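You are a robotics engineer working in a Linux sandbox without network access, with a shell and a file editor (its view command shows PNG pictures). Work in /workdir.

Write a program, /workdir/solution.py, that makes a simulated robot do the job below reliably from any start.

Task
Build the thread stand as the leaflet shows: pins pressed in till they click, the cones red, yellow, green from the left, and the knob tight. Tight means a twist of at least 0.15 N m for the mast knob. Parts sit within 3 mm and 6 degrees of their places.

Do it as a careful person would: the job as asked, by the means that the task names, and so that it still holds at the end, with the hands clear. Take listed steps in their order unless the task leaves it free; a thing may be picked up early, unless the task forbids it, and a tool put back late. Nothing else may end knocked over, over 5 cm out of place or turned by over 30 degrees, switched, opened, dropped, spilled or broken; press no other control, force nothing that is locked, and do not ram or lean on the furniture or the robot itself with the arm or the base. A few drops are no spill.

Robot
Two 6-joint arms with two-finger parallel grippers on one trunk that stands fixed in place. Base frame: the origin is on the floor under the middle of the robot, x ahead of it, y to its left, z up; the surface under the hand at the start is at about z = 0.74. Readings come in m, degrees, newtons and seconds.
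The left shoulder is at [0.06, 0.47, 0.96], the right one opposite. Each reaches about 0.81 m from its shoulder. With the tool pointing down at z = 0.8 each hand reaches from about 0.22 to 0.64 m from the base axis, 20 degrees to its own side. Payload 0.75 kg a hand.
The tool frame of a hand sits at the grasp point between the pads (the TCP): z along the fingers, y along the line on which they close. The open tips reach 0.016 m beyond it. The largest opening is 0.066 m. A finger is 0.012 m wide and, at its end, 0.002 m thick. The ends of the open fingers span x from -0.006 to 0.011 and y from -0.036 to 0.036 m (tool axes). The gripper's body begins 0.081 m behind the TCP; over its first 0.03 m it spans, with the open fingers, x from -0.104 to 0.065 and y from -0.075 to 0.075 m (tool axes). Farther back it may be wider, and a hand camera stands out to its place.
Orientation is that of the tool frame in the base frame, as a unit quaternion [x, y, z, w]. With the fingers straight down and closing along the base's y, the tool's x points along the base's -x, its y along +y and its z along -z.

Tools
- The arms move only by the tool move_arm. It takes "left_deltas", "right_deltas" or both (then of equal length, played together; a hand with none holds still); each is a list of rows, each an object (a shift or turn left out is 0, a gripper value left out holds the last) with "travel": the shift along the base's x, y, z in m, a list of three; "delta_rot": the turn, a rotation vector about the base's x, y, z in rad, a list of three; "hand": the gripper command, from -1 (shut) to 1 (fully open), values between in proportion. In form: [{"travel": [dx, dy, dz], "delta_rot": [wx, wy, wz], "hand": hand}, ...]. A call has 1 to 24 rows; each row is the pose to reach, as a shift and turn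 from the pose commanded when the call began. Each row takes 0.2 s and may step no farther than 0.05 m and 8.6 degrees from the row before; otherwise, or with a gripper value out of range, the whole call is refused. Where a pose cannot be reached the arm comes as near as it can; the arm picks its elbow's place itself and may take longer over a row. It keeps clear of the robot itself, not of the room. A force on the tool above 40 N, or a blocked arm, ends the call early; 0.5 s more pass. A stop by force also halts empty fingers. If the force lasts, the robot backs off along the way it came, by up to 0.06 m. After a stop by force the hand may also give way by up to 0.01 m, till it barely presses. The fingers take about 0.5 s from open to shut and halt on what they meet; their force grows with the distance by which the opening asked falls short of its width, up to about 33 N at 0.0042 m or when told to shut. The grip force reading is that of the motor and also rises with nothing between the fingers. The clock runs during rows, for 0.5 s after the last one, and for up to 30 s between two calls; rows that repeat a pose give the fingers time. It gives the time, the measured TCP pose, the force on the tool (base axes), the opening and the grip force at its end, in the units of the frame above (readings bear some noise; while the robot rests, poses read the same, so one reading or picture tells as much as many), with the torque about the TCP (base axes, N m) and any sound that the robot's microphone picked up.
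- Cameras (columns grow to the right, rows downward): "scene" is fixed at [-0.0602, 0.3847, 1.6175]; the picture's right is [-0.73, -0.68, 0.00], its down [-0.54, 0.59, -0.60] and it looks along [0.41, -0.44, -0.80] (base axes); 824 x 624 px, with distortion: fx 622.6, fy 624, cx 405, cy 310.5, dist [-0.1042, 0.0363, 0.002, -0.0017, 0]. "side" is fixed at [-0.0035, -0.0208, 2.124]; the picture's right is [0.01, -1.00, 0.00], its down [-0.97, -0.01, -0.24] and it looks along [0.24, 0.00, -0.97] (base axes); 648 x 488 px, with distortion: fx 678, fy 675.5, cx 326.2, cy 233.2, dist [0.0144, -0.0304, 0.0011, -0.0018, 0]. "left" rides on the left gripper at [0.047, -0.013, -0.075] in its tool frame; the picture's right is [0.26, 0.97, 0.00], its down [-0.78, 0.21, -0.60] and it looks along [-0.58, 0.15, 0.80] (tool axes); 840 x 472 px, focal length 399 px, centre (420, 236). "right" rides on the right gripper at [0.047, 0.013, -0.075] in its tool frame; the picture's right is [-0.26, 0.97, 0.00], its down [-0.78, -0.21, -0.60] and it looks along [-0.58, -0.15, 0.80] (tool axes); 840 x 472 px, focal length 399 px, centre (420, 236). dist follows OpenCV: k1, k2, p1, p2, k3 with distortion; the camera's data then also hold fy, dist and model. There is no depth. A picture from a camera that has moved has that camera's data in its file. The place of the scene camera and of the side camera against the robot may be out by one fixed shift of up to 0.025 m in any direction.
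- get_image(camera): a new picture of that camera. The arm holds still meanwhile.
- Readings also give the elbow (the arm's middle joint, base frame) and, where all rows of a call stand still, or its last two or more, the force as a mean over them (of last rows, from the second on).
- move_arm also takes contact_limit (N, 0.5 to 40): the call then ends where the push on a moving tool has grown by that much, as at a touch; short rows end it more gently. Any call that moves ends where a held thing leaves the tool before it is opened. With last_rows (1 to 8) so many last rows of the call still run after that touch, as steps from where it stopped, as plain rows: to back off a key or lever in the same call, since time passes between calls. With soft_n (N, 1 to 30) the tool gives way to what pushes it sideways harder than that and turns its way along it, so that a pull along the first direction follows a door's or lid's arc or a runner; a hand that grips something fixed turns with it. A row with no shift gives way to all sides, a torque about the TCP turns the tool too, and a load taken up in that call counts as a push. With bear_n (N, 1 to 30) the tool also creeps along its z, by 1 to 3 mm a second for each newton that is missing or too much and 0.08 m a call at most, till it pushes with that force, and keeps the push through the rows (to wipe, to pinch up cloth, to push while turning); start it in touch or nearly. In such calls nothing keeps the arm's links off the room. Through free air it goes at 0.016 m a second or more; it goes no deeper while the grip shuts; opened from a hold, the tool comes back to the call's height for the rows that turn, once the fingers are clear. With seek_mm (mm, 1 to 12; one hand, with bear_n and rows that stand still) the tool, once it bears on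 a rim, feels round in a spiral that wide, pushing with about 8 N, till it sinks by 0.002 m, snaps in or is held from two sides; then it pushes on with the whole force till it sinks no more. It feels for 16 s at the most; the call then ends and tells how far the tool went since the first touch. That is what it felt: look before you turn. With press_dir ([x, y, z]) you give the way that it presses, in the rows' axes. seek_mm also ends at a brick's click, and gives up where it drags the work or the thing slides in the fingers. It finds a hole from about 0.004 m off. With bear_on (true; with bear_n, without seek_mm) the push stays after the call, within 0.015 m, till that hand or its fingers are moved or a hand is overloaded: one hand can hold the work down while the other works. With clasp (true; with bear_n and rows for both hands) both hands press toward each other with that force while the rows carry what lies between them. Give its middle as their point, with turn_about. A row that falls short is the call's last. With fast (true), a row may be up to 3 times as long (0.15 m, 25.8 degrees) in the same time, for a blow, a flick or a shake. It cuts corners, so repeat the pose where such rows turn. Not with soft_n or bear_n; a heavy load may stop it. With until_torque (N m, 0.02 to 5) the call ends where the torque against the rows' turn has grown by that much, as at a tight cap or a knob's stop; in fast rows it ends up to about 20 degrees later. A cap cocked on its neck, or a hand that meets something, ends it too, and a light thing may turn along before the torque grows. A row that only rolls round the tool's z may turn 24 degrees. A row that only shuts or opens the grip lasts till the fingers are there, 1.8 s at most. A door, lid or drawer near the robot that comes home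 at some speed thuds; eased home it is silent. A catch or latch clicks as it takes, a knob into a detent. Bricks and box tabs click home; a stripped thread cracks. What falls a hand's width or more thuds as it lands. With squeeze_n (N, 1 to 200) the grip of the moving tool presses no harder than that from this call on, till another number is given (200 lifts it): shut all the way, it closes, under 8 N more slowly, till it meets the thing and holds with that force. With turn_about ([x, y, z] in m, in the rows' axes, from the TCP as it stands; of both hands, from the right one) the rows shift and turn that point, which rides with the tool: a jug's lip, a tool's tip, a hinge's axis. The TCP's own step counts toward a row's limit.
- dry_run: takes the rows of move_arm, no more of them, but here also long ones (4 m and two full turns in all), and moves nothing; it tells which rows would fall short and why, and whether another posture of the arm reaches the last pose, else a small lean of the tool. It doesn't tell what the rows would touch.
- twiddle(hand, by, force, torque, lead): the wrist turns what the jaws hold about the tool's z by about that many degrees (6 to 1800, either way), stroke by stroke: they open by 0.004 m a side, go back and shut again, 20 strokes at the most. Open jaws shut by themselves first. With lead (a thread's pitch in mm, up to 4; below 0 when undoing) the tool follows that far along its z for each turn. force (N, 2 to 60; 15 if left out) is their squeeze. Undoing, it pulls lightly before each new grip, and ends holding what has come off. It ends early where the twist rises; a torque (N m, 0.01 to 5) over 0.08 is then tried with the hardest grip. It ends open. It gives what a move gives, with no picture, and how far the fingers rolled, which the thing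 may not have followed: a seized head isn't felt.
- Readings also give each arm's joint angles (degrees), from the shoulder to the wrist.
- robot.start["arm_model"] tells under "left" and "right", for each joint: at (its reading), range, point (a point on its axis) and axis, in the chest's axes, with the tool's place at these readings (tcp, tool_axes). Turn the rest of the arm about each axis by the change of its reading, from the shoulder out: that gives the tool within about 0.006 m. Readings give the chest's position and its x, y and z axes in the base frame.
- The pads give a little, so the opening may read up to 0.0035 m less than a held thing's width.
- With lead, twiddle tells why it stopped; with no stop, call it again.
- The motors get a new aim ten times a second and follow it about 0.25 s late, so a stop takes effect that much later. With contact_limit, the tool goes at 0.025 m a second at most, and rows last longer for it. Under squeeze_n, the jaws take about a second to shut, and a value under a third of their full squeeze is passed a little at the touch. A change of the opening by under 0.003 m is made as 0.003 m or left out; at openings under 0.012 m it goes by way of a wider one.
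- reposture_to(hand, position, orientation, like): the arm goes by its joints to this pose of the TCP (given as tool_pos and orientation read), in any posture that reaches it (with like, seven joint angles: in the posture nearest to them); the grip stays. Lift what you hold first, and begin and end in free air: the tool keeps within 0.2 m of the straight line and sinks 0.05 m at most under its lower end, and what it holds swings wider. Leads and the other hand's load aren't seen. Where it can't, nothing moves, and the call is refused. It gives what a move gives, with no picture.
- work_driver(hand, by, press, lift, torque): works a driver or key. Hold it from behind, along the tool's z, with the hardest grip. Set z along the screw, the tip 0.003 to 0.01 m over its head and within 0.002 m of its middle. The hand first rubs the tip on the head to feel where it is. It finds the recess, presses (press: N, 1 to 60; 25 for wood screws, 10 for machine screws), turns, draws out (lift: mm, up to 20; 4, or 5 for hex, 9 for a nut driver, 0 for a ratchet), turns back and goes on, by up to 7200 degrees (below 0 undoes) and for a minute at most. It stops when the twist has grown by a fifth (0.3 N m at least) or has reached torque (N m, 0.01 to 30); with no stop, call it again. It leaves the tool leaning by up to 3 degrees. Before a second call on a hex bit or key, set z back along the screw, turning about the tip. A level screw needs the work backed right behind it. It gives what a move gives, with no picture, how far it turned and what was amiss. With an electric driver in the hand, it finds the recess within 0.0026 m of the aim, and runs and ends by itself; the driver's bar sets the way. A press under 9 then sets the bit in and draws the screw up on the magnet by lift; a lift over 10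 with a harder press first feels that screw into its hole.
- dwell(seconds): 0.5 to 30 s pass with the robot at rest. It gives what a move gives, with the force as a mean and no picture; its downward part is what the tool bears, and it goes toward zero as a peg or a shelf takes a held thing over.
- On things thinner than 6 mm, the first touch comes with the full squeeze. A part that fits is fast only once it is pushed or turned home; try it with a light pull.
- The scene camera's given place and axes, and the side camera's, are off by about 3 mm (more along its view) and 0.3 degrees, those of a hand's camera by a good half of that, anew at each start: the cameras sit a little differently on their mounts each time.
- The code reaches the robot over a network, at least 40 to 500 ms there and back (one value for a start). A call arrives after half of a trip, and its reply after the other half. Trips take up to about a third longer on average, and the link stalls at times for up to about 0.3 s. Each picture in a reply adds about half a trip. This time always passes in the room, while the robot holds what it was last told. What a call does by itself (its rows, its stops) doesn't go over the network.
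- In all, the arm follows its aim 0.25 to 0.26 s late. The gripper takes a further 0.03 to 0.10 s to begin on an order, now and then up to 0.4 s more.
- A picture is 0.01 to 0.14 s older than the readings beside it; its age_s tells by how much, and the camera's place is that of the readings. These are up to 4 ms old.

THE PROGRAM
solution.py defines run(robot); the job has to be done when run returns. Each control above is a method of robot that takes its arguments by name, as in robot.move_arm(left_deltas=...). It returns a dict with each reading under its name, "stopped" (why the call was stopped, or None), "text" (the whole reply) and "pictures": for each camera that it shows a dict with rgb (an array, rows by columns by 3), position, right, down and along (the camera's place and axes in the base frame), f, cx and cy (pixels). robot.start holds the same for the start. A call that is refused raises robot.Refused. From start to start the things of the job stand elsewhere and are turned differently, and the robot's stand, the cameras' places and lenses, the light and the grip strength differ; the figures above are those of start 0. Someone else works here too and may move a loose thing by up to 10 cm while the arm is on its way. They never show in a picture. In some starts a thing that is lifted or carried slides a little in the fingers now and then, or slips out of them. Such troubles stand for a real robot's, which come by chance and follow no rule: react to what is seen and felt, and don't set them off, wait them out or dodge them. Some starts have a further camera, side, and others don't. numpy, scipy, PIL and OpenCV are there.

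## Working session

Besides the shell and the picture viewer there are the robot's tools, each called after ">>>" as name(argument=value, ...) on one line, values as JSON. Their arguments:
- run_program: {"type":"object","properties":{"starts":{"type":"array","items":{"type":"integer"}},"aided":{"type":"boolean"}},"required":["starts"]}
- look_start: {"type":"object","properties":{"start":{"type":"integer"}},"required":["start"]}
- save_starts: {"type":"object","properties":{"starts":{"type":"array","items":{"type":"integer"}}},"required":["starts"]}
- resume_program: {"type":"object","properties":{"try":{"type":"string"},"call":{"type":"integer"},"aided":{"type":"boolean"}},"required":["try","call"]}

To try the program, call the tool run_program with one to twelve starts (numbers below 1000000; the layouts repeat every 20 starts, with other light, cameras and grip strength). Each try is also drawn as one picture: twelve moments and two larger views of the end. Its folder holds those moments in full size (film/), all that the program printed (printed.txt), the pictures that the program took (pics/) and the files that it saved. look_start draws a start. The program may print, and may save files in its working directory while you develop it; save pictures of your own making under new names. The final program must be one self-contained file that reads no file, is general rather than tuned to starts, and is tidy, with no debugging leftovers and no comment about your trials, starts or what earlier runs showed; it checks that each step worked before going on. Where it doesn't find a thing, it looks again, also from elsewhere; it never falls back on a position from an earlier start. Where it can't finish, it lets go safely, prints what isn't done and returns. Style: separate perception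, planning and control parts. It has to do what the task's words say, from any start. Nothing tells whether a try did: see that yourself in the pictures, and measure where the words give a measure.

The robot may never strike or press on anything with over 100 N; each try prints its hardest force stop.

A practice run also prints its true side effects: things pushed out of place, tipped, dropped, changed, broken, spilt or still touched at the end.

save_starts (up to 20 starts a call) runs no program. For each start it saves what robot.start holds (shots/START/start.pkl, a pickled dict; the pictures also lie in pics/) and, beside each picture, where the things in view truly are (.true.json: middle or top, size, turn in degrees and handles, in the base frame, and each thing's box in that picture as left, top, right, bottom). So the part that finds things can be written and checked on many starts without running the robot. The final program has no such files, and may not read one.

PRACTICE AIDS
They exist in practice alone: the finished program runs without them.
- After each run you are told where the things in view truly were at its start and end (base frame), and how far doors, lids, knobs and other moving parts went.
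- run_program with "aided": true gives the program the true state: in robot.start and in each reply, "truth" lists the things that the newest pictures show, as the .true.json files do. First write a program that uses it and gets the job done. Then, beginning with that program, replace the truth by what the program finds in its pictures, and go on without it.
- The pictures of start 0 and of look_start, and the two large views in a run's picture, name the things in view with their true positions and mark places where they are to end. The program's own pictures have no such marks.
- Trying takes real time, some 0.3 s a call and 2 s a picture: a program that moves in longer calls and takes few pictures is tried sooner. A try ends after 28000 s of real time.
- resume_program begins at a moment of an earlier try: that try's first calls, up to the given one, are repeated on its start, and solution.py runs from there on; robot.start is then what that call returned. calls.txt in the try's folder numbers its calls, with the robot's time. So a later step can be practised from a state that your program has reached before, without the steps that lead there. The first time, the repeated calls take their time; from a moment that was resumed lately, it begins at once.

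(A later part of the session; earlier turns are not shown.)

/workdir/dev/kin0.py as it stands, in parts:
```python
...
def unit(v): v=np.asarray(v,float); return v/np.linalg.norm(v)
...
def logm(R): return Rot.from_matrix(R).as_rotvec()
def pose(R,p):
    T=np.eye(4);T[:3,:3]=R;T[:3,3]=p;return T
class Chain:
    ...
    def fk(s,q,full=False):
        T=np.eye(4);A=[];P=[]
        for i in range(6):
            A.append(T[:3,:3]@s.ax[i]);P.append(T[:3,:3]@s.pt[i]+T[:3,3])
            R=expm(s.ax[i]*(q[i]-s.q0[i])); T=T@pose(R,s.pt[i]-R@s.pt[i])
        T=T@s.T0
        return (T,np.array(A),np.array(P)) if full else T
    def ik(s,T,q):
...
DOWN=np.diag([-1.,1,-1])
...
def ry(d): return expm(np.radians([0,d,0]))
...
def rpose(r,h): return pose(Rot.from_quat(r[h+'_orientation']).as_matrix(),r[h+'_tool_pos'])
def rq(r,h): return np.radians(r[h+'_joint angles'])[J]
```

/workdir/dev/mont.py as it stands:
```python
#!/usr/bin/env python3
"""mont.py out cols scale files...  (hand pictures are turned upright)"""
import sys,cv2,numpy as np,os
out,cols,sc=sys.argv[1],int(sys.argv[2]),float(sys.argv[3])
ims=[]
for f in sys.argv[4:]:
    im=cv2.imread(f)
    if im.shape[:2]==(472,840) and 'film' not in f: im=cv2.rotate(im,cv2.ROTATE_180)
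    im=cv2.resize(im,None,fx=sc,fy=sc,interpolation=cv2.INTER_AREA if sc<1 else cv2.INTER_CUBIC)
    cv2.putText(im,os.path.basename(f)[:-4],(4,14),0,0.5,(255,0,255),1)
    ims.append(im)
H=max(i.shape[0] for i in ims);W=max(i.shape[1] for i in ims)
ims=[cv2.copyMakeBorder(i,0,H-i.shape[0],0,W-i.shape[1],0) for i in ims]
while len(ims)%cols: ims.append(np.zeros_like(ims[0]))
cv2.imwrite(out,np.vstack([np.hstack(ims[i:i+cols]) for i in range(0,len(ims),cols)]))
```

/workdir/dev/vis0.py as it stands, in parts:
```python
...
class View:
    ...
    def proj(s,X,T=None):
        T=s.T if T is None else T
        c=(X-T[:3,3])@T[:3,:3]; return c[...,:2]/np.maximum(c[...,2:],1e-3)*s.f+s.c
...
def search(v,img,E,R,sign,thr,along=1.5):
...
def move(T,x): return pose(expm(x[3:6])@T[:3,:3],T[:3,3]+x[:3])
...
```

```bash
cd /workdir; cat > solution.py <<'E'
import sys; sys.path.insert(0,'/workdir/dev')
from kin0 import *
import pickle
def run(robot):
    st={'r':robot.start}; log=[]; mv=[]
    rng=np.random.default_rng(1)
    base=np.array([t['centre'] for t in robot.start['truth'] if t['name']=='stand base'][0])
    ch={h:Chain(robot.start,h) for h in ('left','right')}
    cmd={h:pose(DOWN,robot.start[h+'_tool_pos']) for h in ch}
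    def go(h,T,hand=None,tag=''):
        F=cmd[h]; d=T[:3,3]-F[:3,3]; w=logm(T[:3,:3]@F[:3,:3].T)
        n=int(max(2,np.ceil(np.linalg.norm(d)/0.04),np.ceil(np.degrees(np.linalg.norm(w))/8)))
        rows=[{'travel':list(d*(i+1)/n),'delta_rot':list(w*(i+1)/n)} for i in range(n)]
        if hand is not None: rows[0]['hand']=hand; rows+=rows[-1:]*3
        st['r']=robot.move_arm(**{h+'_deltas':rows}); cmd[h]=T
        mv.append((h,tag,T,{k:v for k,v in st['r'].items() if k not in('pictures','truth')}))
        if st['r']['stopped']: print(st['r']['stopped'])
    def pic(c,tag=''):
        r=robot.get_image(camera=c); log.append((c,r['pictures'][c],{**{k:v for k,v in st['r'].items() if k!='pictures'},'tag':tag}))
    park={'left':pose(DOWN,[0.3,0.38,1.08]),'right':pose(DOWN,[0.3,-0.38,1.08])}
    for h in park: go(h,park[h])
    for h,sg in (('left',1),('right',-1)):
        go(h,pose(ry(-15)@DOWN,[0.4,sg*0.36,1.12]))
        for g in (1,0.6,0.2,-0.2,-0.6,-1):
            go(h,cmd[h],g); pic(h,'finger')
        go(h,cmd[h],1)
        for c in ([0.33,sg*0.04,0.92],[0.3,sg*0.28,0.95]):
            T=pose(DOWN,c); go(h,T); q0,e=ch[h].ik(T,rq(st['r'],h))
            for a in list(np.arange(0,2,.25))+list(np.arange(2,-2,-.25))+list(np.arange(-2,0.1,.25)):
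                go(h,ch[h].fk(q0+np.radians(a)*np.array([1,.7,1,1,1,1])),tag='ramp')
                if a==2:
                    r=robot.dwell(seconds=5); mv.append((h,'dwell',cmd[h],{k:v for k,v in r.items() if k not in('pictures','truth')}))
        go(h,park[h])
    pickle.dump((dict(robot.start),log,mv),open('log.pkl','wb'))
E
```

```text
(no output)
```

>>> run_program(starts=[0], aided=true)

```text
start 0: the program ran to its end; ended at 212 s after 172 calls; force stops 0; side effects: none; picture: runs/006_start0/film.png
truly, at the start (base frame, m): cone holder middle [0.345, -0.22, 0.764], turned -90.0 degrees; serger cone middle [0.412, 0.172, 0.801], turned -51.0 degrees; cone holder middle [0.383, -0.287, 0.764], turned 86.0 degrees; serger cone middle [0.518, 0.277, 0.801], turned 43.0 degrees; cone holder middle [0.345, -0.36, 0.764], turned -90.0 degrees; serger cone middle [0.29, 0.2, 0.801], turned -90.0 degrees; square mast middle [0.43, -0.288, 0.766], turned 2.0 degrees; thread guide middle [0.509, -0.285, 0.763], turned 90.0 degrees; spool pin middle [0.27, -0.22, 0.795], turned -90.0 degrees; spool pin middle [0.27, -0.28, 0.795], turned -90.0 degrees; spool pin middle [0.27, -0.34, 0.795], turned -90.0 degrees; mast knob middle [0.262, 0.267, 0.757], turned 21.0 degrees; stand base middle [0.372, -0.02, 0.772], turned -90.0 degrees; cone stand board middle [0.38, -0.02, 0.751], turned -90.0 degrees; thread stand leaflet middle [0.625, -0.02, 0.883], turned -90.0 degrees
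truly, at the end (base frame, m): cone holder middle [0.345, -0.22, 0.764], turned -90.0 degrees; serger cone middle [0.412, 0.172, 0.801], turned -51.0 degrees; cone holder middle [0.383, -0.287, 0.764], turned 86.0 degrees; serger cone middle [0.518, 0.277, 0.801], turned 43.0 degrees; cone holder middle [0.345, -0.36, 0.764], turned -90.0 degrees; serger cone middle [0.29, 0.2, 0.801], turned -90.0 degrees; square mast middle [0.43, -0.288, 0.766], turned 2.0 degrees; thread guide middle [0.509, -0.285, 0.763], turned 90.0 degrees; spool pin middle [0.27, -0.22, 0.795], turned -90.0 degrees; spool pin middle [0.27, -0.28, 0.795], turned -90.0 degrees; spool pin middle [0.27, -0.34, 0.795], turned -90.0 degrees; mast knob middle [0.262, 0.267, 0.757], turned 21.0 degrees; orange t-shirt middle [0.371, 0.526, 0.777], its own corners (two of the hem, then the upper outer ends) [[0.375, 0.447, 0.746], [0.367, 0.519, 0.746], [0.469, 0.575, 0.746], [0.294, 0.471, 0.746]], the middle of its top edge [0.394, 0.61, 0.75], 20% lying open; dryer basket middle [0.38, 0.523, 0.785], turned 0.0 degrees
```

```bash
cd /workdir; cat > dev/fr0.py <<'E'
import sys; sys.path.insert(0,'/workdir/dev')
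from kin0 import *
import pickle,cv2
np.set_printoptions(precision=2,suppress=True,linewidth=200)
start,log,mv=pickle.load(open(sys.argv[1]+'/log.pkl','rb'))
img=np.full((4*220,6*260,3),255,np.uint8);row=0
for h in('left','right'):
    ch=Chain(start,h)
    L=[m for m in mv if m[0]==h and m[1] in('ramp','dwell')]
    for part in(L[:len(L)//2],L[len(L)//2:]):
        Q=np.degrees([ch.ik(rpose(m[3],h),rq(m[3],h))[0] for m in part]);C=np.degrees([ch.ik(m[2],rq(m[3],h))[0] for m in part])
        Qr=np.degrees([rq(m[3],h) for m in part])
        print(h,'q',Q[0],'ik-vs-read sd',(Q-Qr).std(0))
        print('  up',(C-Q)[5:9].mean(0),'down',(C-Q)[18:25].mean(0),'half',((C-Q)[5:9].mean(0)-(C-Q)[18:25].mean(0))/2,'dwell',Qr[9]-Qr[8])
        print('  F up',np.mean([m[3][h+'_wrist_force'] for m in part[5:9]],0),'F down',np.mean([m[3][h+'_wrist_force'] for m in part[18:25]],0))
        for j in range(6):
            x=(C[:,j]-C[0,j])*50+130+260*j;y=110+220*row-(Qr[:,j]-C[0,j])*40
            cv2.line(img,(260*j+30,220*row+190),(260*j+230,220*row+30),(200,200,200))
            cv2.polylines(img,[np.int32(np.c_[x,y])],False,(255,0,0))
            for a in zip(x,y): cv2.circle(img,tuple(np.int32(a)),2,(0,0,255),-1)
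        row+=1
cv2.imwrite('/tmp/m.png',img)
for c,p,r in log[:12]:
    F=rpose(r,c);T=pose(np.array([p['right'],p['down'],p['along']]).T,p['position']);M=np.linalg.inv(F)@T
    print(c,r[c+'_width'],r[c+'_gripper_force'],M[:3,3]*1000,np.degrees(logm(M[:3,:3])))
E
python3 dev/fr0.py runs/006_start0
```

```text
left q [57.66 32.91 67.68  0.08 80.   57.15] ik-vs-read sd [0.03 0.04 0.07 0.06 0.08 0.08]
  up [ 0.15  0.32  0.95  0.13 -1.26  0.34] down [-0.11 -1.64  0.89 -0.23 -1.72  0.3 ] half [0.13 0.98 0.03 0.18 0.23 0.02] dwell [0.  0.1 0.  0.1 0.  0. ]
  F up [-1.48  2.58  1.55] F down [ 1.87 -3.49 -3.86]
left q [ 38.1   -5.66 116.57   0.17  70.03  37.66] ik-vs-read sd [0.04 0.05 0.04 0.04 0.06 0.07]
  up [ 0.27  0.59  1.28 -0.07 -1.83  0.62] down [ 0.03 -0.32  0.78 -0.46 -2.28  0.44] half [0.12 0.46 0.25 0.2  0.23 0.09] dwell [0.  0.1 0.  0.1 0.1 0. ]
  F up [-0.85  0.7   1.3 ] F down [ 0.4  -0.59 -3.47]
right q [57.85 33.39 68.22 -0.   79.33 57.46] ik-vs-read sd [0.04 0.05 0.09 0.06 0.08 0.06]
  up [ 0.26 -0.18  0.41  0.05 -0.47  0.43] down [-0.08 -1.81 -0.28 -0.28 -0.79  0.12] half [0.17 0.81 0.34 0.16 0.16 0.16] dwell [0.  0.1 0.2 0.  0.1 0. ]
  F up [-0.38 -1.05  2.3 ] F down [ 2.01  2.91 -4.21]
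right q [ 38.3   -5.04 117.64   0.25  68.44  38.05] ik-vs-read sd [0.04 0.04 0.05 0.05 0.05 0.06]
  up [ 0.23  0.35  0.51  0.16 -0.71  0.41] down [-0.1  -0.92 -0.04 -0.27 -1.21  0.17] half [0.16 0.64 0.27 0.22 0.25 0.12] dwell [0.1 0.  0.1 0.  0.  0. ]
  F up [1.45 0.9  2.8 ] F down [ 0.66  1.26 -3.76]
left 0.066 0.0 [ 46.78 -12.06 -75.11] [-31.19 -24.11  72.46]
left 0.053 0.1 [ 46.97 -11.89 -74.89] [-31.11 -24.08  72.46]
left 0.0401 0.0 [ 47.06 -11.89 -74.92] [-31.13 -24.11  72.45]
left 0.0259 0.1 [ 47.06 -11.89 -74.92] [-31.14 -24.13  72.43]
left 0.013 0.0 [ 47.03 -11.99 -74.94] [-31.08 -24.07  72.44]
left 0.0 25.8 [ 47.06 -11.89 -74.84] [-31.08 -24.09  72.43]
right 0.066 0.0 [ 47.28  12.51 -75.31] [-25.83 -33.56 100.78]
right 0.053 0.1 [ 47.25  12.51 -75.33] [-25.78 -33.5  100.8 ]
right 0.0401 0.0 [ 47.3   12.51 -75.14] [-25.84 -33.53 100.8 ]
right 0.0259 0.1 [ 47.13  13.06 -75.21] [-25.65 -33.61 100.88]
right 0.013 0.1 [ 47.22  12.96 -75.23] [-25.69 -33.63 100.88]
right 0.0 25.6 [ 47.18  12.85 -75.36] [-25.64 -33.5  100.79]
```

View /tmp/m.png

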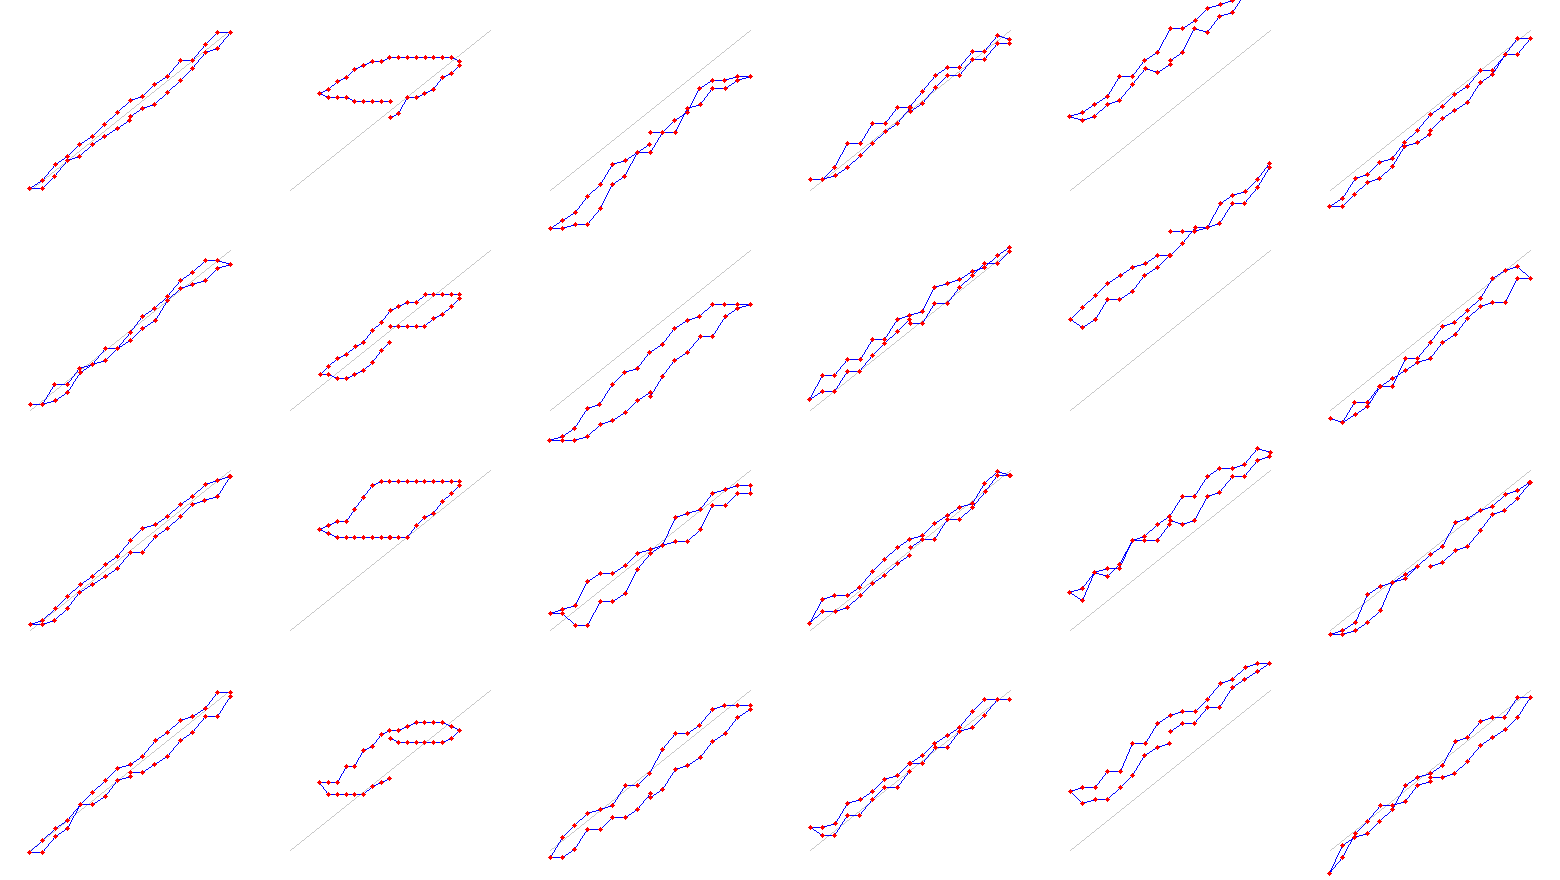

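```bash
cd /workdir; cat > /tmp/a.py <<'E'
import sys; sys.path.insert(0,'/workdir/dev')
from kin0 import *
import pickle,cv2
np.set_printoptions(precision=3,suppress=True,linewidth=200)
start,log,mv=pickle.load(open('runs/006_start0/log.pkl','rb'))
for c,p,r in log[6:12]: print(r[c+'_tool_pos'],r[c+'_orientation'],p['position'],p['along'],r[c+'_joint angles'])
start,log=pickle.load(open('runs/005_start0/log.pkl','rb'))
for h in ('left','right'):
    ch=Chain(start,h);L=[l for l in log if l[0]==h]
    Ms=[np.linalg.inv(rpose(r,h))@pose(np.array([p['right'],p['down'],p['along']]).T,p['position']) for c,p,r in L]
    M=pose(Rot.from_matrix([m[:3,:3] for m in Ms]).mean().as_matrix(),np.mean([m[:3,3] for m in Ms],0))
    print(h,M[:3,3]*1000,np.std([m[:3,3] for m in Ms],0)*1000,Rot.from_matrix(M[:3,:3]).as_quat(),M[:3,:3].T)
    Qt=np.degrees([ch.ik(rpose(r,h),rq(r,h))[0] for c,p,r in L])
    Qc=np.degrees([ch.ik(pose(np.array([p['right'],p['down'],p['along']]).T,p['position'])@np.linalg.inv(M),rq(r,h))[0] for c,p,r in L])
    for n,Q in (('tool',Qt),('cam',Qc)): print(n,np.abs(np.exp(2j*np.pi*Q/(360/4096)).mean(0)))
    print((Qt-Qc).std(0))
E
python3 /tmp/a.py; cd runs/006_start0/pics; ../../../dev/mont.py /tmp/m.png 2 1 $(ls *_right.png | sed -n '2,7p')
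```

```text
[0.3976, -0.3602, 1.1184] [-0.002, 0.993, -0.003, 0.12] [ 0.334 -0.347  1.18 ] [ 0.754 -0.155 -0.638] [20.9, -8.6, 0.0, 89.6, -5.2, 86.2, 20.3]
[0.3978, -0.3601, 1.1187] [-0.002, 0.993, -0.003, 0.121] [ 0.334 -0.347  1.18 ] [ 0.755 -0.155 -0.638] [20.9, -8.6, 0.0, 89.6, -5.2, 86.2, 20.3]
[0.398, -0.3601, 1.1191] [-0.002, 0.993, -0.003, 0.121] [ 0.334 -0.347  1.181] [ 0.755 -0.155 -0.637] [20.9, -8.6, 0.0, 89.5, -5.2, 86.2, 20.3]
[0.3982, -0.3601, 1.1193] [-0.003, 0.993, -0.002, 0.122] [ 0.334 -0.347  1.181] [ 0.755 -0.155 -0.637] [20.9, -8.6, 0.0, 89.4, -5.2, 86.2, 20.3]
[0.3984, -0.36, 1.1194] [-0.003, 0.993, -0.002, 0.122] [ 0.334 -0.347  1.181] [ 0.756 -0.155 -0.636] [20.9, -8.5, 0.0, 89.4, -5.2, 86.1, 20.3]
[0.3985, -0.36, 1.1195] [-0.002, 0.992, -0.002, 0.123] [ 0.334 -0.347  1.181] [ 0.756 -0.155 -0.636] [20.9, -8.5, 0.0, 89.4, -5.2, 86.1, 20.3]
left [ 46.853 -12.289 -75.261] [0.451 0.353 0.56 ] [-0.249 -0.193  0.58   0.751] [[ 0.254  0.967  0.001]
 [-0.775  0.204 -0.598]
 [-0.579  0.151  0.801]]
tool [0.23  0.184 0.301 0.303 0.289 0.235]
cam [0.311 0.278 0.059 0.17  0.147 0.253]
[0.027 0.175 0.404 0.15  0.193 0.094]
right [ 47.281  12.667 -75.177] [0.371 0.384 0.456] [-0.192 -0.25   0.753  0.578] [[-0.258  0.966 -0.001]
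 [-0.774 -0.207 -0.598]
 [-0.578 -0.154  0.801]]
tool [0.039 0.099 0.211 0.116 0.26  0.206]
cam [0.129 0.268 0.165 0.261 0.266 0.245]
[0.023 0.106 0.247 0.143 0.208 0.118]
```

View /tmp/m.png

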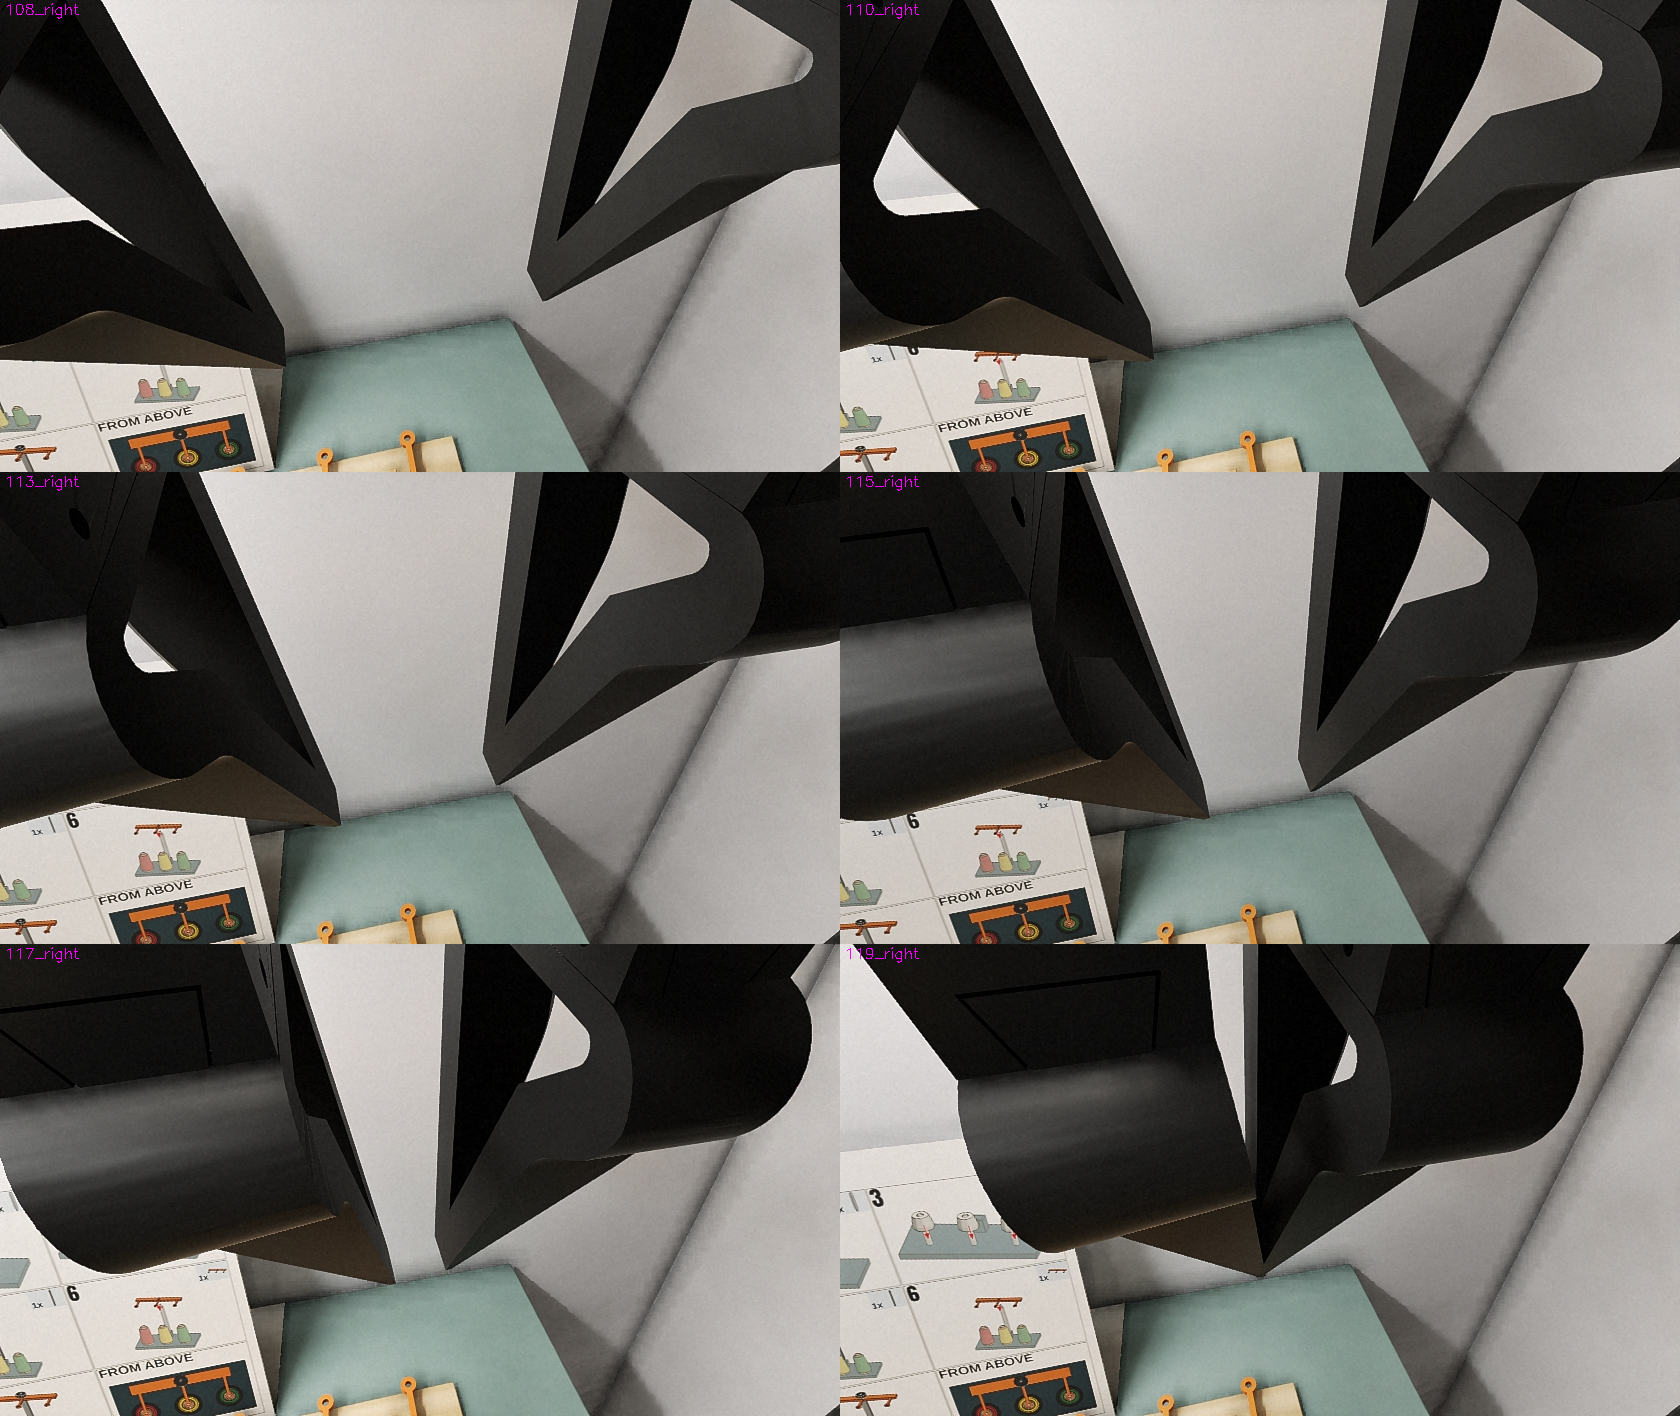

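```bash
cd /workdir; cat > dev/fing0.py <<'E'
import sys; sys.path.insert(0,'/workdir/dev')
from vis0 import *
import pickle,glob
from scipy.optimize import least_squares
np.set_printoptions(precision=2,suppress=True,linewidth=200)
def mount(h):
    s=1 if h=='left' else -1
    z=unit([-0.5775,0.153*s,0.802]); x=unit([0.2561*s,0.9667,0]); x=unit(x-z*(x@z))
    return pose(np.c_[x,np.cross(z,x),z],[0.047,-0.0125*s,-0.0752])
start,log,mv=pickle.load(open('runs/006_start0/log.pkl','rb'))
V=[]
for c,p,r in log:
    v=View(p);v.T=mount(c);V.append((v,r[c+'_width'],c,'m'+c))
def up(u): return np.array([839-u[0],471-u[1]],float)
def tri(obs):
    def res(X): return np.concatenate([V[i][0].proj(np.array([X[0],s*(X[1]+V[i][1]/2),X[2]]))-up(u) for i,s,u in obs])
    r=least_squares(res,[0,0,0.],x_scale=1e-3);return r.x*1000,np.abs(r.fun).max()
print('B',tri([(6,-1,(544,301)),(6,1,(286,367)),(10,-1,(447,326)),(10,1,(395,340))]))
print('A',tri([(6,-1,(527,270)),(6,1,(283,328)),(10,-1,(435,293))]))
print('C',tri([(6,-1,(577,0)),(6,1,(101,0)),(10,-1,(445,0))]))
print('knuckle low outer',tri([(11,1,(205,308)),(10,1,(105,329))]))
print('knuckle top outer',tri([(11,1,(118,137)),(11,-1,(724,45)),(10,-1,(791,34))]))
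print('knuckle low inner',tri([(11,1,(415,255)),(10,1,(335,272)),(9,1,(265,286)),(8,1,(185,305))]))
print('knuckle top inner',tri([(10,1,(279,114)),(9,1,(190,127)),(8,1,(88,142)),(8,-1,(742,40)),(9,-1,(678,50))]))
for s in sorted(glob.glob('shots/*')):
    st=pickle.load(open(s+'/start.pkl','rb'))
    for c in('left','right'):
        v=View(st['pictures'][c]);v.T=mount(c);V.append((v,0.066,c,s+c))
pickle.dump(None,open('/tmp/x','wb'))
E
python3 dev/fing0.py
```

```text
B (array([ 5.74,  1.8 , 25.78]), np.float64(7.738848714715061))
A (array([-5.56,  1.91, 26.84]), np.float64(7.854167228692006))
C (array([-41.99,  14.53, -38.19]), np.float64(26.338010794561228))
knuckle low outer (array([ 30.73,  23.92, -49.48]), np.float64(0.5855320468166383))
knuckle top outer (array([ 15.69,  29.59, -53.81]), np.float64(8.365623494710007))
knuckle low inner (array([ 26.77,   8.04, -44.33]), np.float64(5.421826899832126))
knuckle top inner (array([ 15.53,  11.08, -53.75]), np.float64(11.592737517849628))
```

```bash
cd /workdir; python3 - <<'E'
s=open('dev/fing0.py').read()
s=s[:s.index("print('B'")]+'''
OB=dict(B=[(6,-1,(544,301)),(6,1,(286,367)),(10,-1,(447,326)),(10,1,(395,340)),(8,1,(340,354)),(8,-1,(497,313))],A=[(6,-1,(527,270)),(6,1,(283,328)),(10,-1,(435,293)),(8,-1,(483,281))],
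 K1=[(11,1,(205,308)),(10,1,(105,329))],K2=[(11,1,(118,137)),(11,-1,(724,45)),(10,-1,(791,34))],K3=[(11,1,(415,255)),(10,1,(335,272)),(9,1,(265,286)),(8,1,(185,305))],
 K4=[(10,1,(279,114)),(9,1,(190,127)),(8,1,(88,142)),(8,-1,(742,40)),(9,-1,(678,50))],N=[(6,-1,(692,108)),(7,-1,(652,115)),(8,-1,(610,123)),(6,1,(88,220))])
def res(x):
    T=mount('right');T[:3,3]+=x[:3]
    return np.concatenate([V[i][0].proj(np.array([X[0],s*(X[1]+V[i][1]/2),X[2]]),T)-up(u) for X,obs in zip(x[3:].reshape(-1,3),OB.values()) for i,s,u in obs]+[x[:3]*[300,1,300]])
r=least_squares(res,np.zeros(3+3*len(OB)),x_scale=1e-3);print(r.x.reshape(-1,3)*1000,r.fun)
'''
open('dev/fing0.py','w').write(s)
E
python3 dev/fing0.py
```

```text
[[ -0.    -1.91  -0.  ]
 [  8.59   0.16  18.73]
 [ -1.6    0.08  19.08]
 [ 30.73  22.01 -49.48]
 [ 19.86  25.44 -56.66]
 [ 26.77   6.14 -44.33]
 [ 19.16   7.9  -56.2 ]
 [ 10.12   6.31 -40.43]] [ 0.2  -0.96  0.81  0.08  0.25 -0.33  0.06  0.65  0.02  0.85 -0.33 -0.63 -0.17 -0.5  -0.36 -0.15 -0.1   0.73 -0.04  0.06  0.13  0.59 -0.13 -0.56 -0.77 -0.94 -4.09  1.66  3.5  -0.12  4.9  -0.32 -5.42
  1.38 -2.38 -0.65  2.92 -0.37 -0.03  1.27 -0.7   0.57  1.56 -0.6  -0.65 -0.81  1.47 -1.06  0.   -0.6   0.07 -0.89 -0.74 -0.37  0.06  1.59 -0.   -0.   -0.  ]
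```

```bash
cd /workdir; python3 - <<'E'
s=open('dev/fing0.py').read()
s=s[:s.index("def res(x):\n    T=mount")]+'''
for d in sorted(glob.glob('shots/*')):
    st=pickle.load(open(d+'/start.pkl','rb'))
    for c in('left','right'):
        v=View(st['pictures'][c]);v.T=mount(c);V.append((v,0.066,c,d+c))
V=[a for a in V if a[1]>0.02]
# far inner edge A->C, near outer edge B2->D, tip A->B
P=np.array([[-4,0,17],[-20,1,-20],[6,0,17],[6,0.2,17],[18,12,-15]])*1e-3
def edges(P,w):
    E=[]
    for s in(1,-1):
        Q=P*[1,s,1]+[0,s*w/2,0]
        E+=[seg(Q[0],Q[1],[0,-s,0],16),seg(Q[0],Q[2],[0,-s,0],8),seg(Q[3],Q[4],[0,0,1],16)]
    return np.vstack(E)
from scipy.sparse import lil_matrix
keys=sorted(set(a[3] for a in V));X={k:np.zeros(6) for k in keys}
for a in V: a[0].lg=np.log(cv2.GaussianBlur(a[0].gray,(0,0),.7)+15)*50
for R in(30,20,12,8,5,3,2,2):
    O=[]
    for v,w,c,k in V:
        v.T=move(mount(c),X[k]);O.append(search(v,v.lg if R>4 else v.gray,edges(P,w),R,1,8))
    for it in range(3):
        S=np.eye(15)/.003**2*1e-2;g=np.zeros(15);keep={};allr=[]
        for k in keys:
            def res(x): return np.concatenate([((v.proj(edges(P+x[6:].reshape(-1,3),w)[ok,:3],move(mount(c),X[k]+x[:6]))-q[ok])*n[ok]).sum(1) for (v,w,c,kk),(q,n,ok) in zip(V,O) if kk==k])
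            x=np.zeros(21);r=res(x);Jm=np.array([(res(x+1e-6*e)-r)/1e-6 for e in np.eye(21)]).T;sg=R/4;w_=1/(1+(r/sg)**2)**2/sg**2/4;allr.append(r)
            H=Jm.T@(Jm*w_[:,None]);b=Jm.T@(w_*r);pr=1/np.r_[[.001]*3,[.002]*3]**2;H[:6,:6]+=np.diag(pr);b[:6]+=pr*X[k]
            Hi=np.linalg.inv(H[:6,:6]);S=S+H[6:,6:]-H[6:,:6]@Hi@H[:6,6:];g=g+b[6:]-H[6:,:6]@Hi@b[:6];keep[k]=(Hi,H[:6,6:],b[:6])
        dP=-np.linalg.solve(S,g);P=P+dP.reshape(-1,3)
        for k in keys: Hi,B,b=keep[k];X[k]=X[k]-Hi@(b+B@dP)
    print(R,np.median(np.abs(np.concatenate(allr))))
print(P*1000)
for c in('left','right'):
    A=np.array([X[k] for k in keys if k.endswith(c)]);print(c,A.mean(0)*1000,A.std(0)*1000,X['m'+c]*1000,X['shots/0'+c]*1000,X['shots/2'+c]*1000)
ims=[]
for i in(0,3,5,12):
    v,w,c,k=V[i];v.T=move(mount(c),X[k]);im=np.uint8(v.rgb[:,:,::-1]).copy()
    for u in v.proj(edges(P,w)[:,:3]): cv2.circle(im,tuple(np.int32(u+.5)),1,(0,0,255),-1)
    ims.append(cv2.rotate(im,cv2.ROTATE_180)[130:400,100:740])
cv2.imwrite('/tmp/m.png',np.vstack([np.hstack(ims[i:i+2]) for i in range(0,len(ims),2)]))
'''
open('dev/fing1.py','w').write(s)
E
time python3 dev/fing1.py
```

```text
30 2.484274253849595
20 2.988988476837052
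12 0.8383598297536707
8 0.46603605996241093
5 0.22849180582239415
3 0.1486247947989201
2 0.11458332873537481
2 0.10790174696716029
[[  -1.45   -0.09   16.52]
 [ -50.99   13.62 -121.56]
 [  53.1    -0.84   13.8 ]
 [  36.24   12.11  -58.11]
 [  37.54   41.91  -62.52]]
left [ 0.13  0.02 -0.01 -0.01  0.03 -0.02] [0.67 0.67 0.16 0.31 0.15 0.22] [-1.08  0.84  0.14 -0.38 -0.25 -0.01] [ 0.34 -0.17  0.05  0.19  0.01 -0.05] [-1.04  0.76 -0.07 -0.52 -0.26  0.08]
right [-0.13  0.06  0.01  0.   -0.03 -0.04] [0.54 0.8  0.26 0.32 0.13 0.28] [ 0.21 -2.01 -0.88  0.26  0.21  0.74] [-0.84 -1.56 -0.06  0.15 -0.15  0.55] [ 0.16 -0.18  0.61 -0.1   0.04  0.21]
real	0m20.790s
user	0m19.884s
sys	0m1.091s
```

View /tmp/m.png

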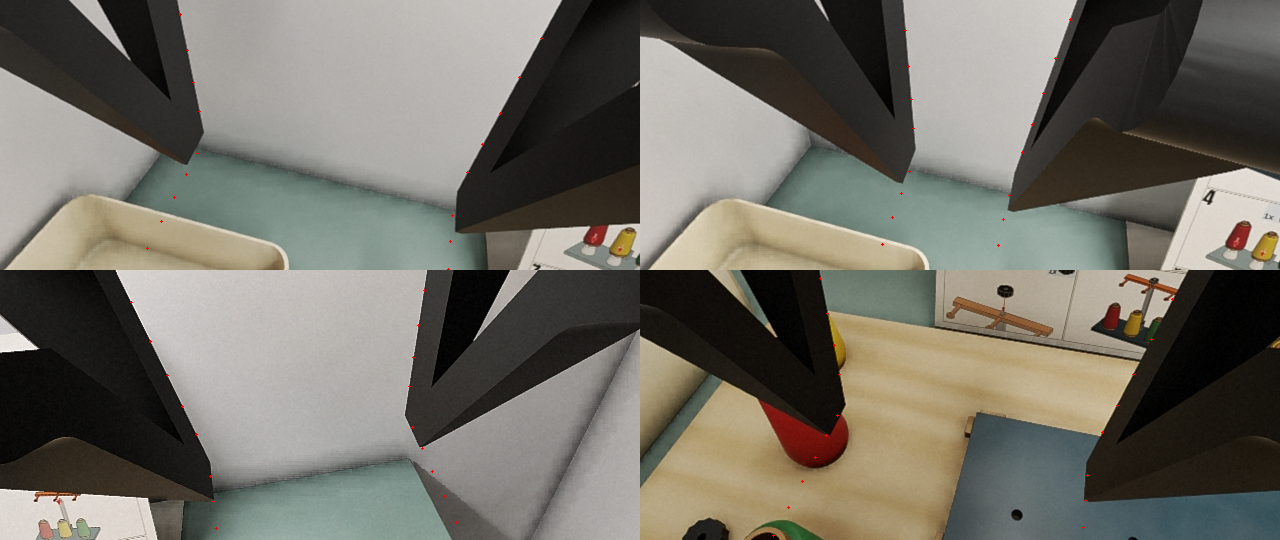

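```bash
cd /workdir; python3 - <<'E'
s=open('dev/fing1.py').read()
s=s.replace("P=np.array([[-4,0,17],[-20,1,-20],[6,0,17],[6,0.2,17],[18,12,-15]])*1e-3","""P=np.array([[-1.5,0,16.5],[-14.6,3.5,-20],[8.5,0,16.3],[8.5,0.2,16.3],[18,12,-15]])*1e-3
def r2(x):
    T=mount('right');T[:3,3]+=[0,-.0019,-.002];o=[]
    for i,s,a,b in((6,-1,(544,301),(785,173)),(6,1,(286,367),(0,359)),(10,-1,(447,326),(635,210)),(10,1,(395,340),(220,306))):
        u=V0[i][0].proj(np.array([x[0],s*(x[1]+V0[i][1]/2),-.015]),T);a,b=up(a),up(b);d=unit(b-a);o.append((u-a)@[d[1],-d[0]])
    return o
r=least_squares(r2,[.018,.012],x_scale=1e-3);print(r.x,r.fun);P[4,:2]=r.x""").replace("V=[a for a in V if a[1]>0.02]","V0=V;V=[a for a in V if a[1]>0.02]")
s=s.replace("S=np.eye(15)/.003**2*1e-2;","S=np.diag([1e5,1e5,1e5, 1e5,1e5,1e14, 1e14,1e5,1e5, 1e5,1e5,1e14, 1e5,1e5,1e14]);").replace("(30,20,12,8,5,3,2,2)","(14,10,7,5,3,2,2)")
open('dev/fing1.py','w').write(s)
E
time python3 dev/fing1.py
```

```text
[0.01 0.02] [-1.02 -0.92  0.26  0.34]
14 0.8228819628466555
10 0.41217486641205686
7 0.2753663111357999
5 0.20913735790448004
3 0.1290568479232529
2 0.09797958481732638
2 0.09655769606052539
[[ -1.43  -0.05  16.25]
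 [-14.54   3.58 -20.  ]
 [  8.5   -0.02  16.27]
 [  7.96   3.41  16.3 ]
 [ 14.54  16.08 -15.  ]]
left [ 0.14  0.15 -0.1   0.09  0.06 -0.39] [0.94 0.77 1.11 0.58 0.41 0.96] [-0.61  0.94  2.37 -0.69 -0.32  0.87] [-0.23  0.27  0.82  0.79 -0.04 -1.83] [-1.14  0.73 -1.26 -0.71 -0.58  0.21]
right [-0.14 -0.19  0.1   0.02 -0.06  0.18] [0.94 0.99 1.14 0.68 0.47 1.1 ] [ 0.1  -1.83 -2.59  0.52  0.45  2.24] [-0.36 -1.64 -1.12 -0.61 -0.31  3.07] [ 0.22 -0.2   0.31 -0.26  0.08 -0.23]
real	0m20.159s
user	0m19.204s
sys	0m1.135s
```

View /tmp/m.png

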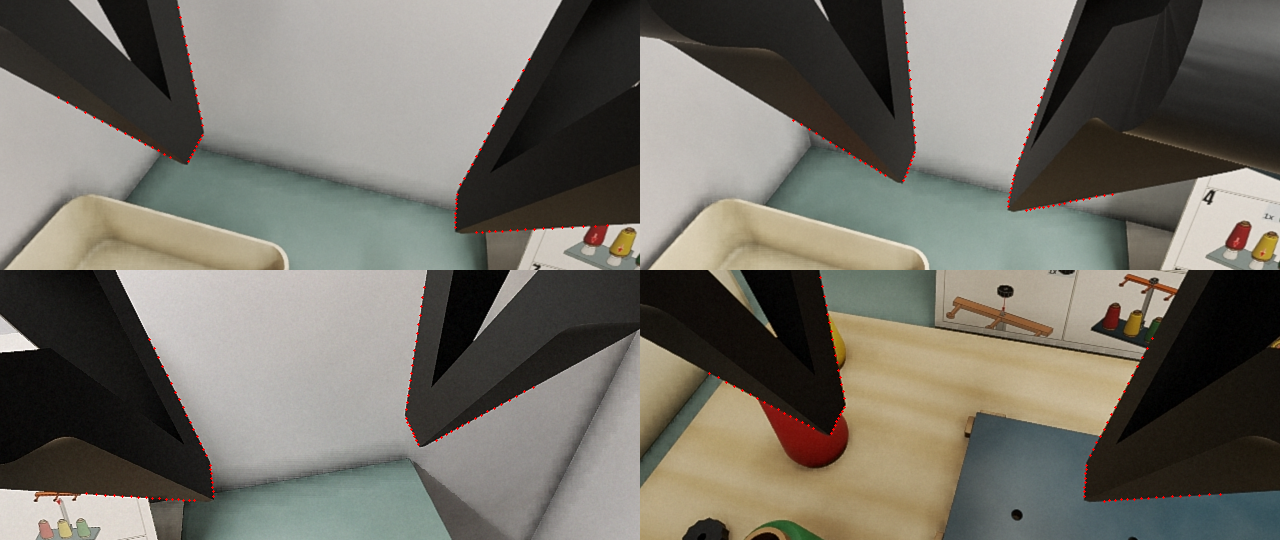

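```bash
cd /workdir; df -h . | tail -1; cat > /tmp/a.py <<'E'
import sys; sys.path.insert(0,'/workdir/dev')
from kin0 import *
import pickle,glob
np.set_printoptions(precision=5,suppress=True,linewidth=200)
S=[pickle.load(open(d+'/start.pkl','rb')) for d in glob.glob('shots/*')]
for h in ('left','right'):
    Ms=[]
    for s in S:
        p=s['pictures'][h];Ms.append(np.linalg.inv(rpose(s,h))@pose(np.array([p['right'],p['down'],p['along']]).T,p['position']))
    print(h,np.mean(Ms,0)[:3].T,np.std(Ms,0)[:3,3])
print(np.std([s['chest position'] for s in S],0),np.mean([s['chest position'] for s in S],0))
E
python3 /tmp/a.py
mkdir -p src; cat > src/00_head.py <<'E'
"""Builds the thread stand: pins, holders, cones, mast, thread guide and knob.

The file runs from the bottom layer up: geometry, the kit's shapes, perception, arm
calibration, planning, control, and the job itself. Lengths are in metres. Places are in the
stand frame: origin on the board under the middle of the base plate, x toward the mast socket,
y to the left, z up.
"""
from collections import namedtuple

import cv2
import numpy as np
from scipy.spatial.transform import Rotation

MM = 0.001
DEG = np.pi / 180
X, Y, Z = np.eye(3)


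class Setback(Exception):
    """A step did not work out; the message says what was seen or felt."""


# ==================================================================================================
# Geometry
# ==================================================================================================

def unit(v):
    v = np.asarray(v, float)
    return v / np.maximum(np.linalg.norm(v, axis=-1, keepdims=True), 1e-12)


def norm(v):
    return float(np.linalg.norm(v))


def skew(v):
    return np.array([[0, -v[2], v[1]], [v[2], 0, -v[0]], [-v[1], v[0], 0]])


def turn(w):
    """The rotation matrix of a rotation vector."""
    angle = norm(w)
    if angle < 1e-12:
        return np.eye(3)
    k = skew(w) / angle
    return np.eye(3) + np.sin(angle) * k + (1 - np.cos(angle)) * k @ k


def rotvec(rotation):
    return Rotation.from_matrix(rotation).as_rotvec()


def pose(place=(0, 0, 0), rotation=None):
    t = np.eye(4)
    t[:3, 3] = place
    if rotation is not None:
        t[:3, :3] = rotation
    return t


def inverse(t):
    return pose(-t[:3, :3].T @ t[:3, 3], t[:3, :3].T)


def carry(t, points):
    return np.asarray(points) @ t[:3, :3].T + t[:3, 3]


def shifted(t, shift):
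    return pose(t[:3, 3] + shift, t[:3, :3])


def swung(t, centre, w):
    """The pose t turned by the rotation vector w about a point."""
    r = turn(w)
    return pose(centre + r @ (t[:3, 3] - centre), r @ t[:3, :3])


def nudged(t, twist):
    """The pose t shifted by twist[:3] and turned about its own origin by twist[3:]."""
    return pose(t[:3, 3] + twist[:3], turn(twist[3:]) @ t[:3, :3])


def gap(to, origin):
    """The twist that nudges one pose onto another."""
    return np.r_[to[:3, 3] - origin[:3, 3], rotvec(to[:3, :3] @ origin[:3, :3].T)]


def lever(arm):
    """Maps a twist about one point to the same motion about a point that lies `arm` from it."""
    m = np.eye(6)
    m[:3, 3:] = -skew(arm)
    return m


def spread(shift, angle):
    """A twist covariance from standard deviations in millimetres and degrees."""
    return np.diag(np.r_[np.broadcast_to(shift, 3) * MM, np.broadcast_to(angle, 3) * DEG] ** 2)


def heading(t):
    return np.arctan2(t[1, 0], t[0, 0])


def lean(t):
    """The angle between a pose's z axis and the vertical."""
    return np.arccos(np.clip(t[2, 2], -1, 1))


def wrapped(angle, period=2 * np.pi):
    return (angle + period / 2) % period - period / 2
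E
```

```text
/dev/vda        252G  2.0G   80G   3% /
left [[ 0.25681  0.96647 -0.00029]
 [-0.77593  0.20599 -0.59625]
 [-0.5762   0.15334  0.80279]
 [ 0.04703 -0.01254 -0.07498]] [0.00038 0.00047 0.00017]
right [[-0.2562   0.96662  0.00047]
 [-0.77608 -0.20539 -0.59626]
 [-0.57626 -0.15313  0.8028 ]
 [ 0.04708  0.01254 -0.07529]] [0.00027 0.00028 0.00015]
[0.00012 0.0001  0.0001 ] [-0.00001  0.00002  0.95998]
```

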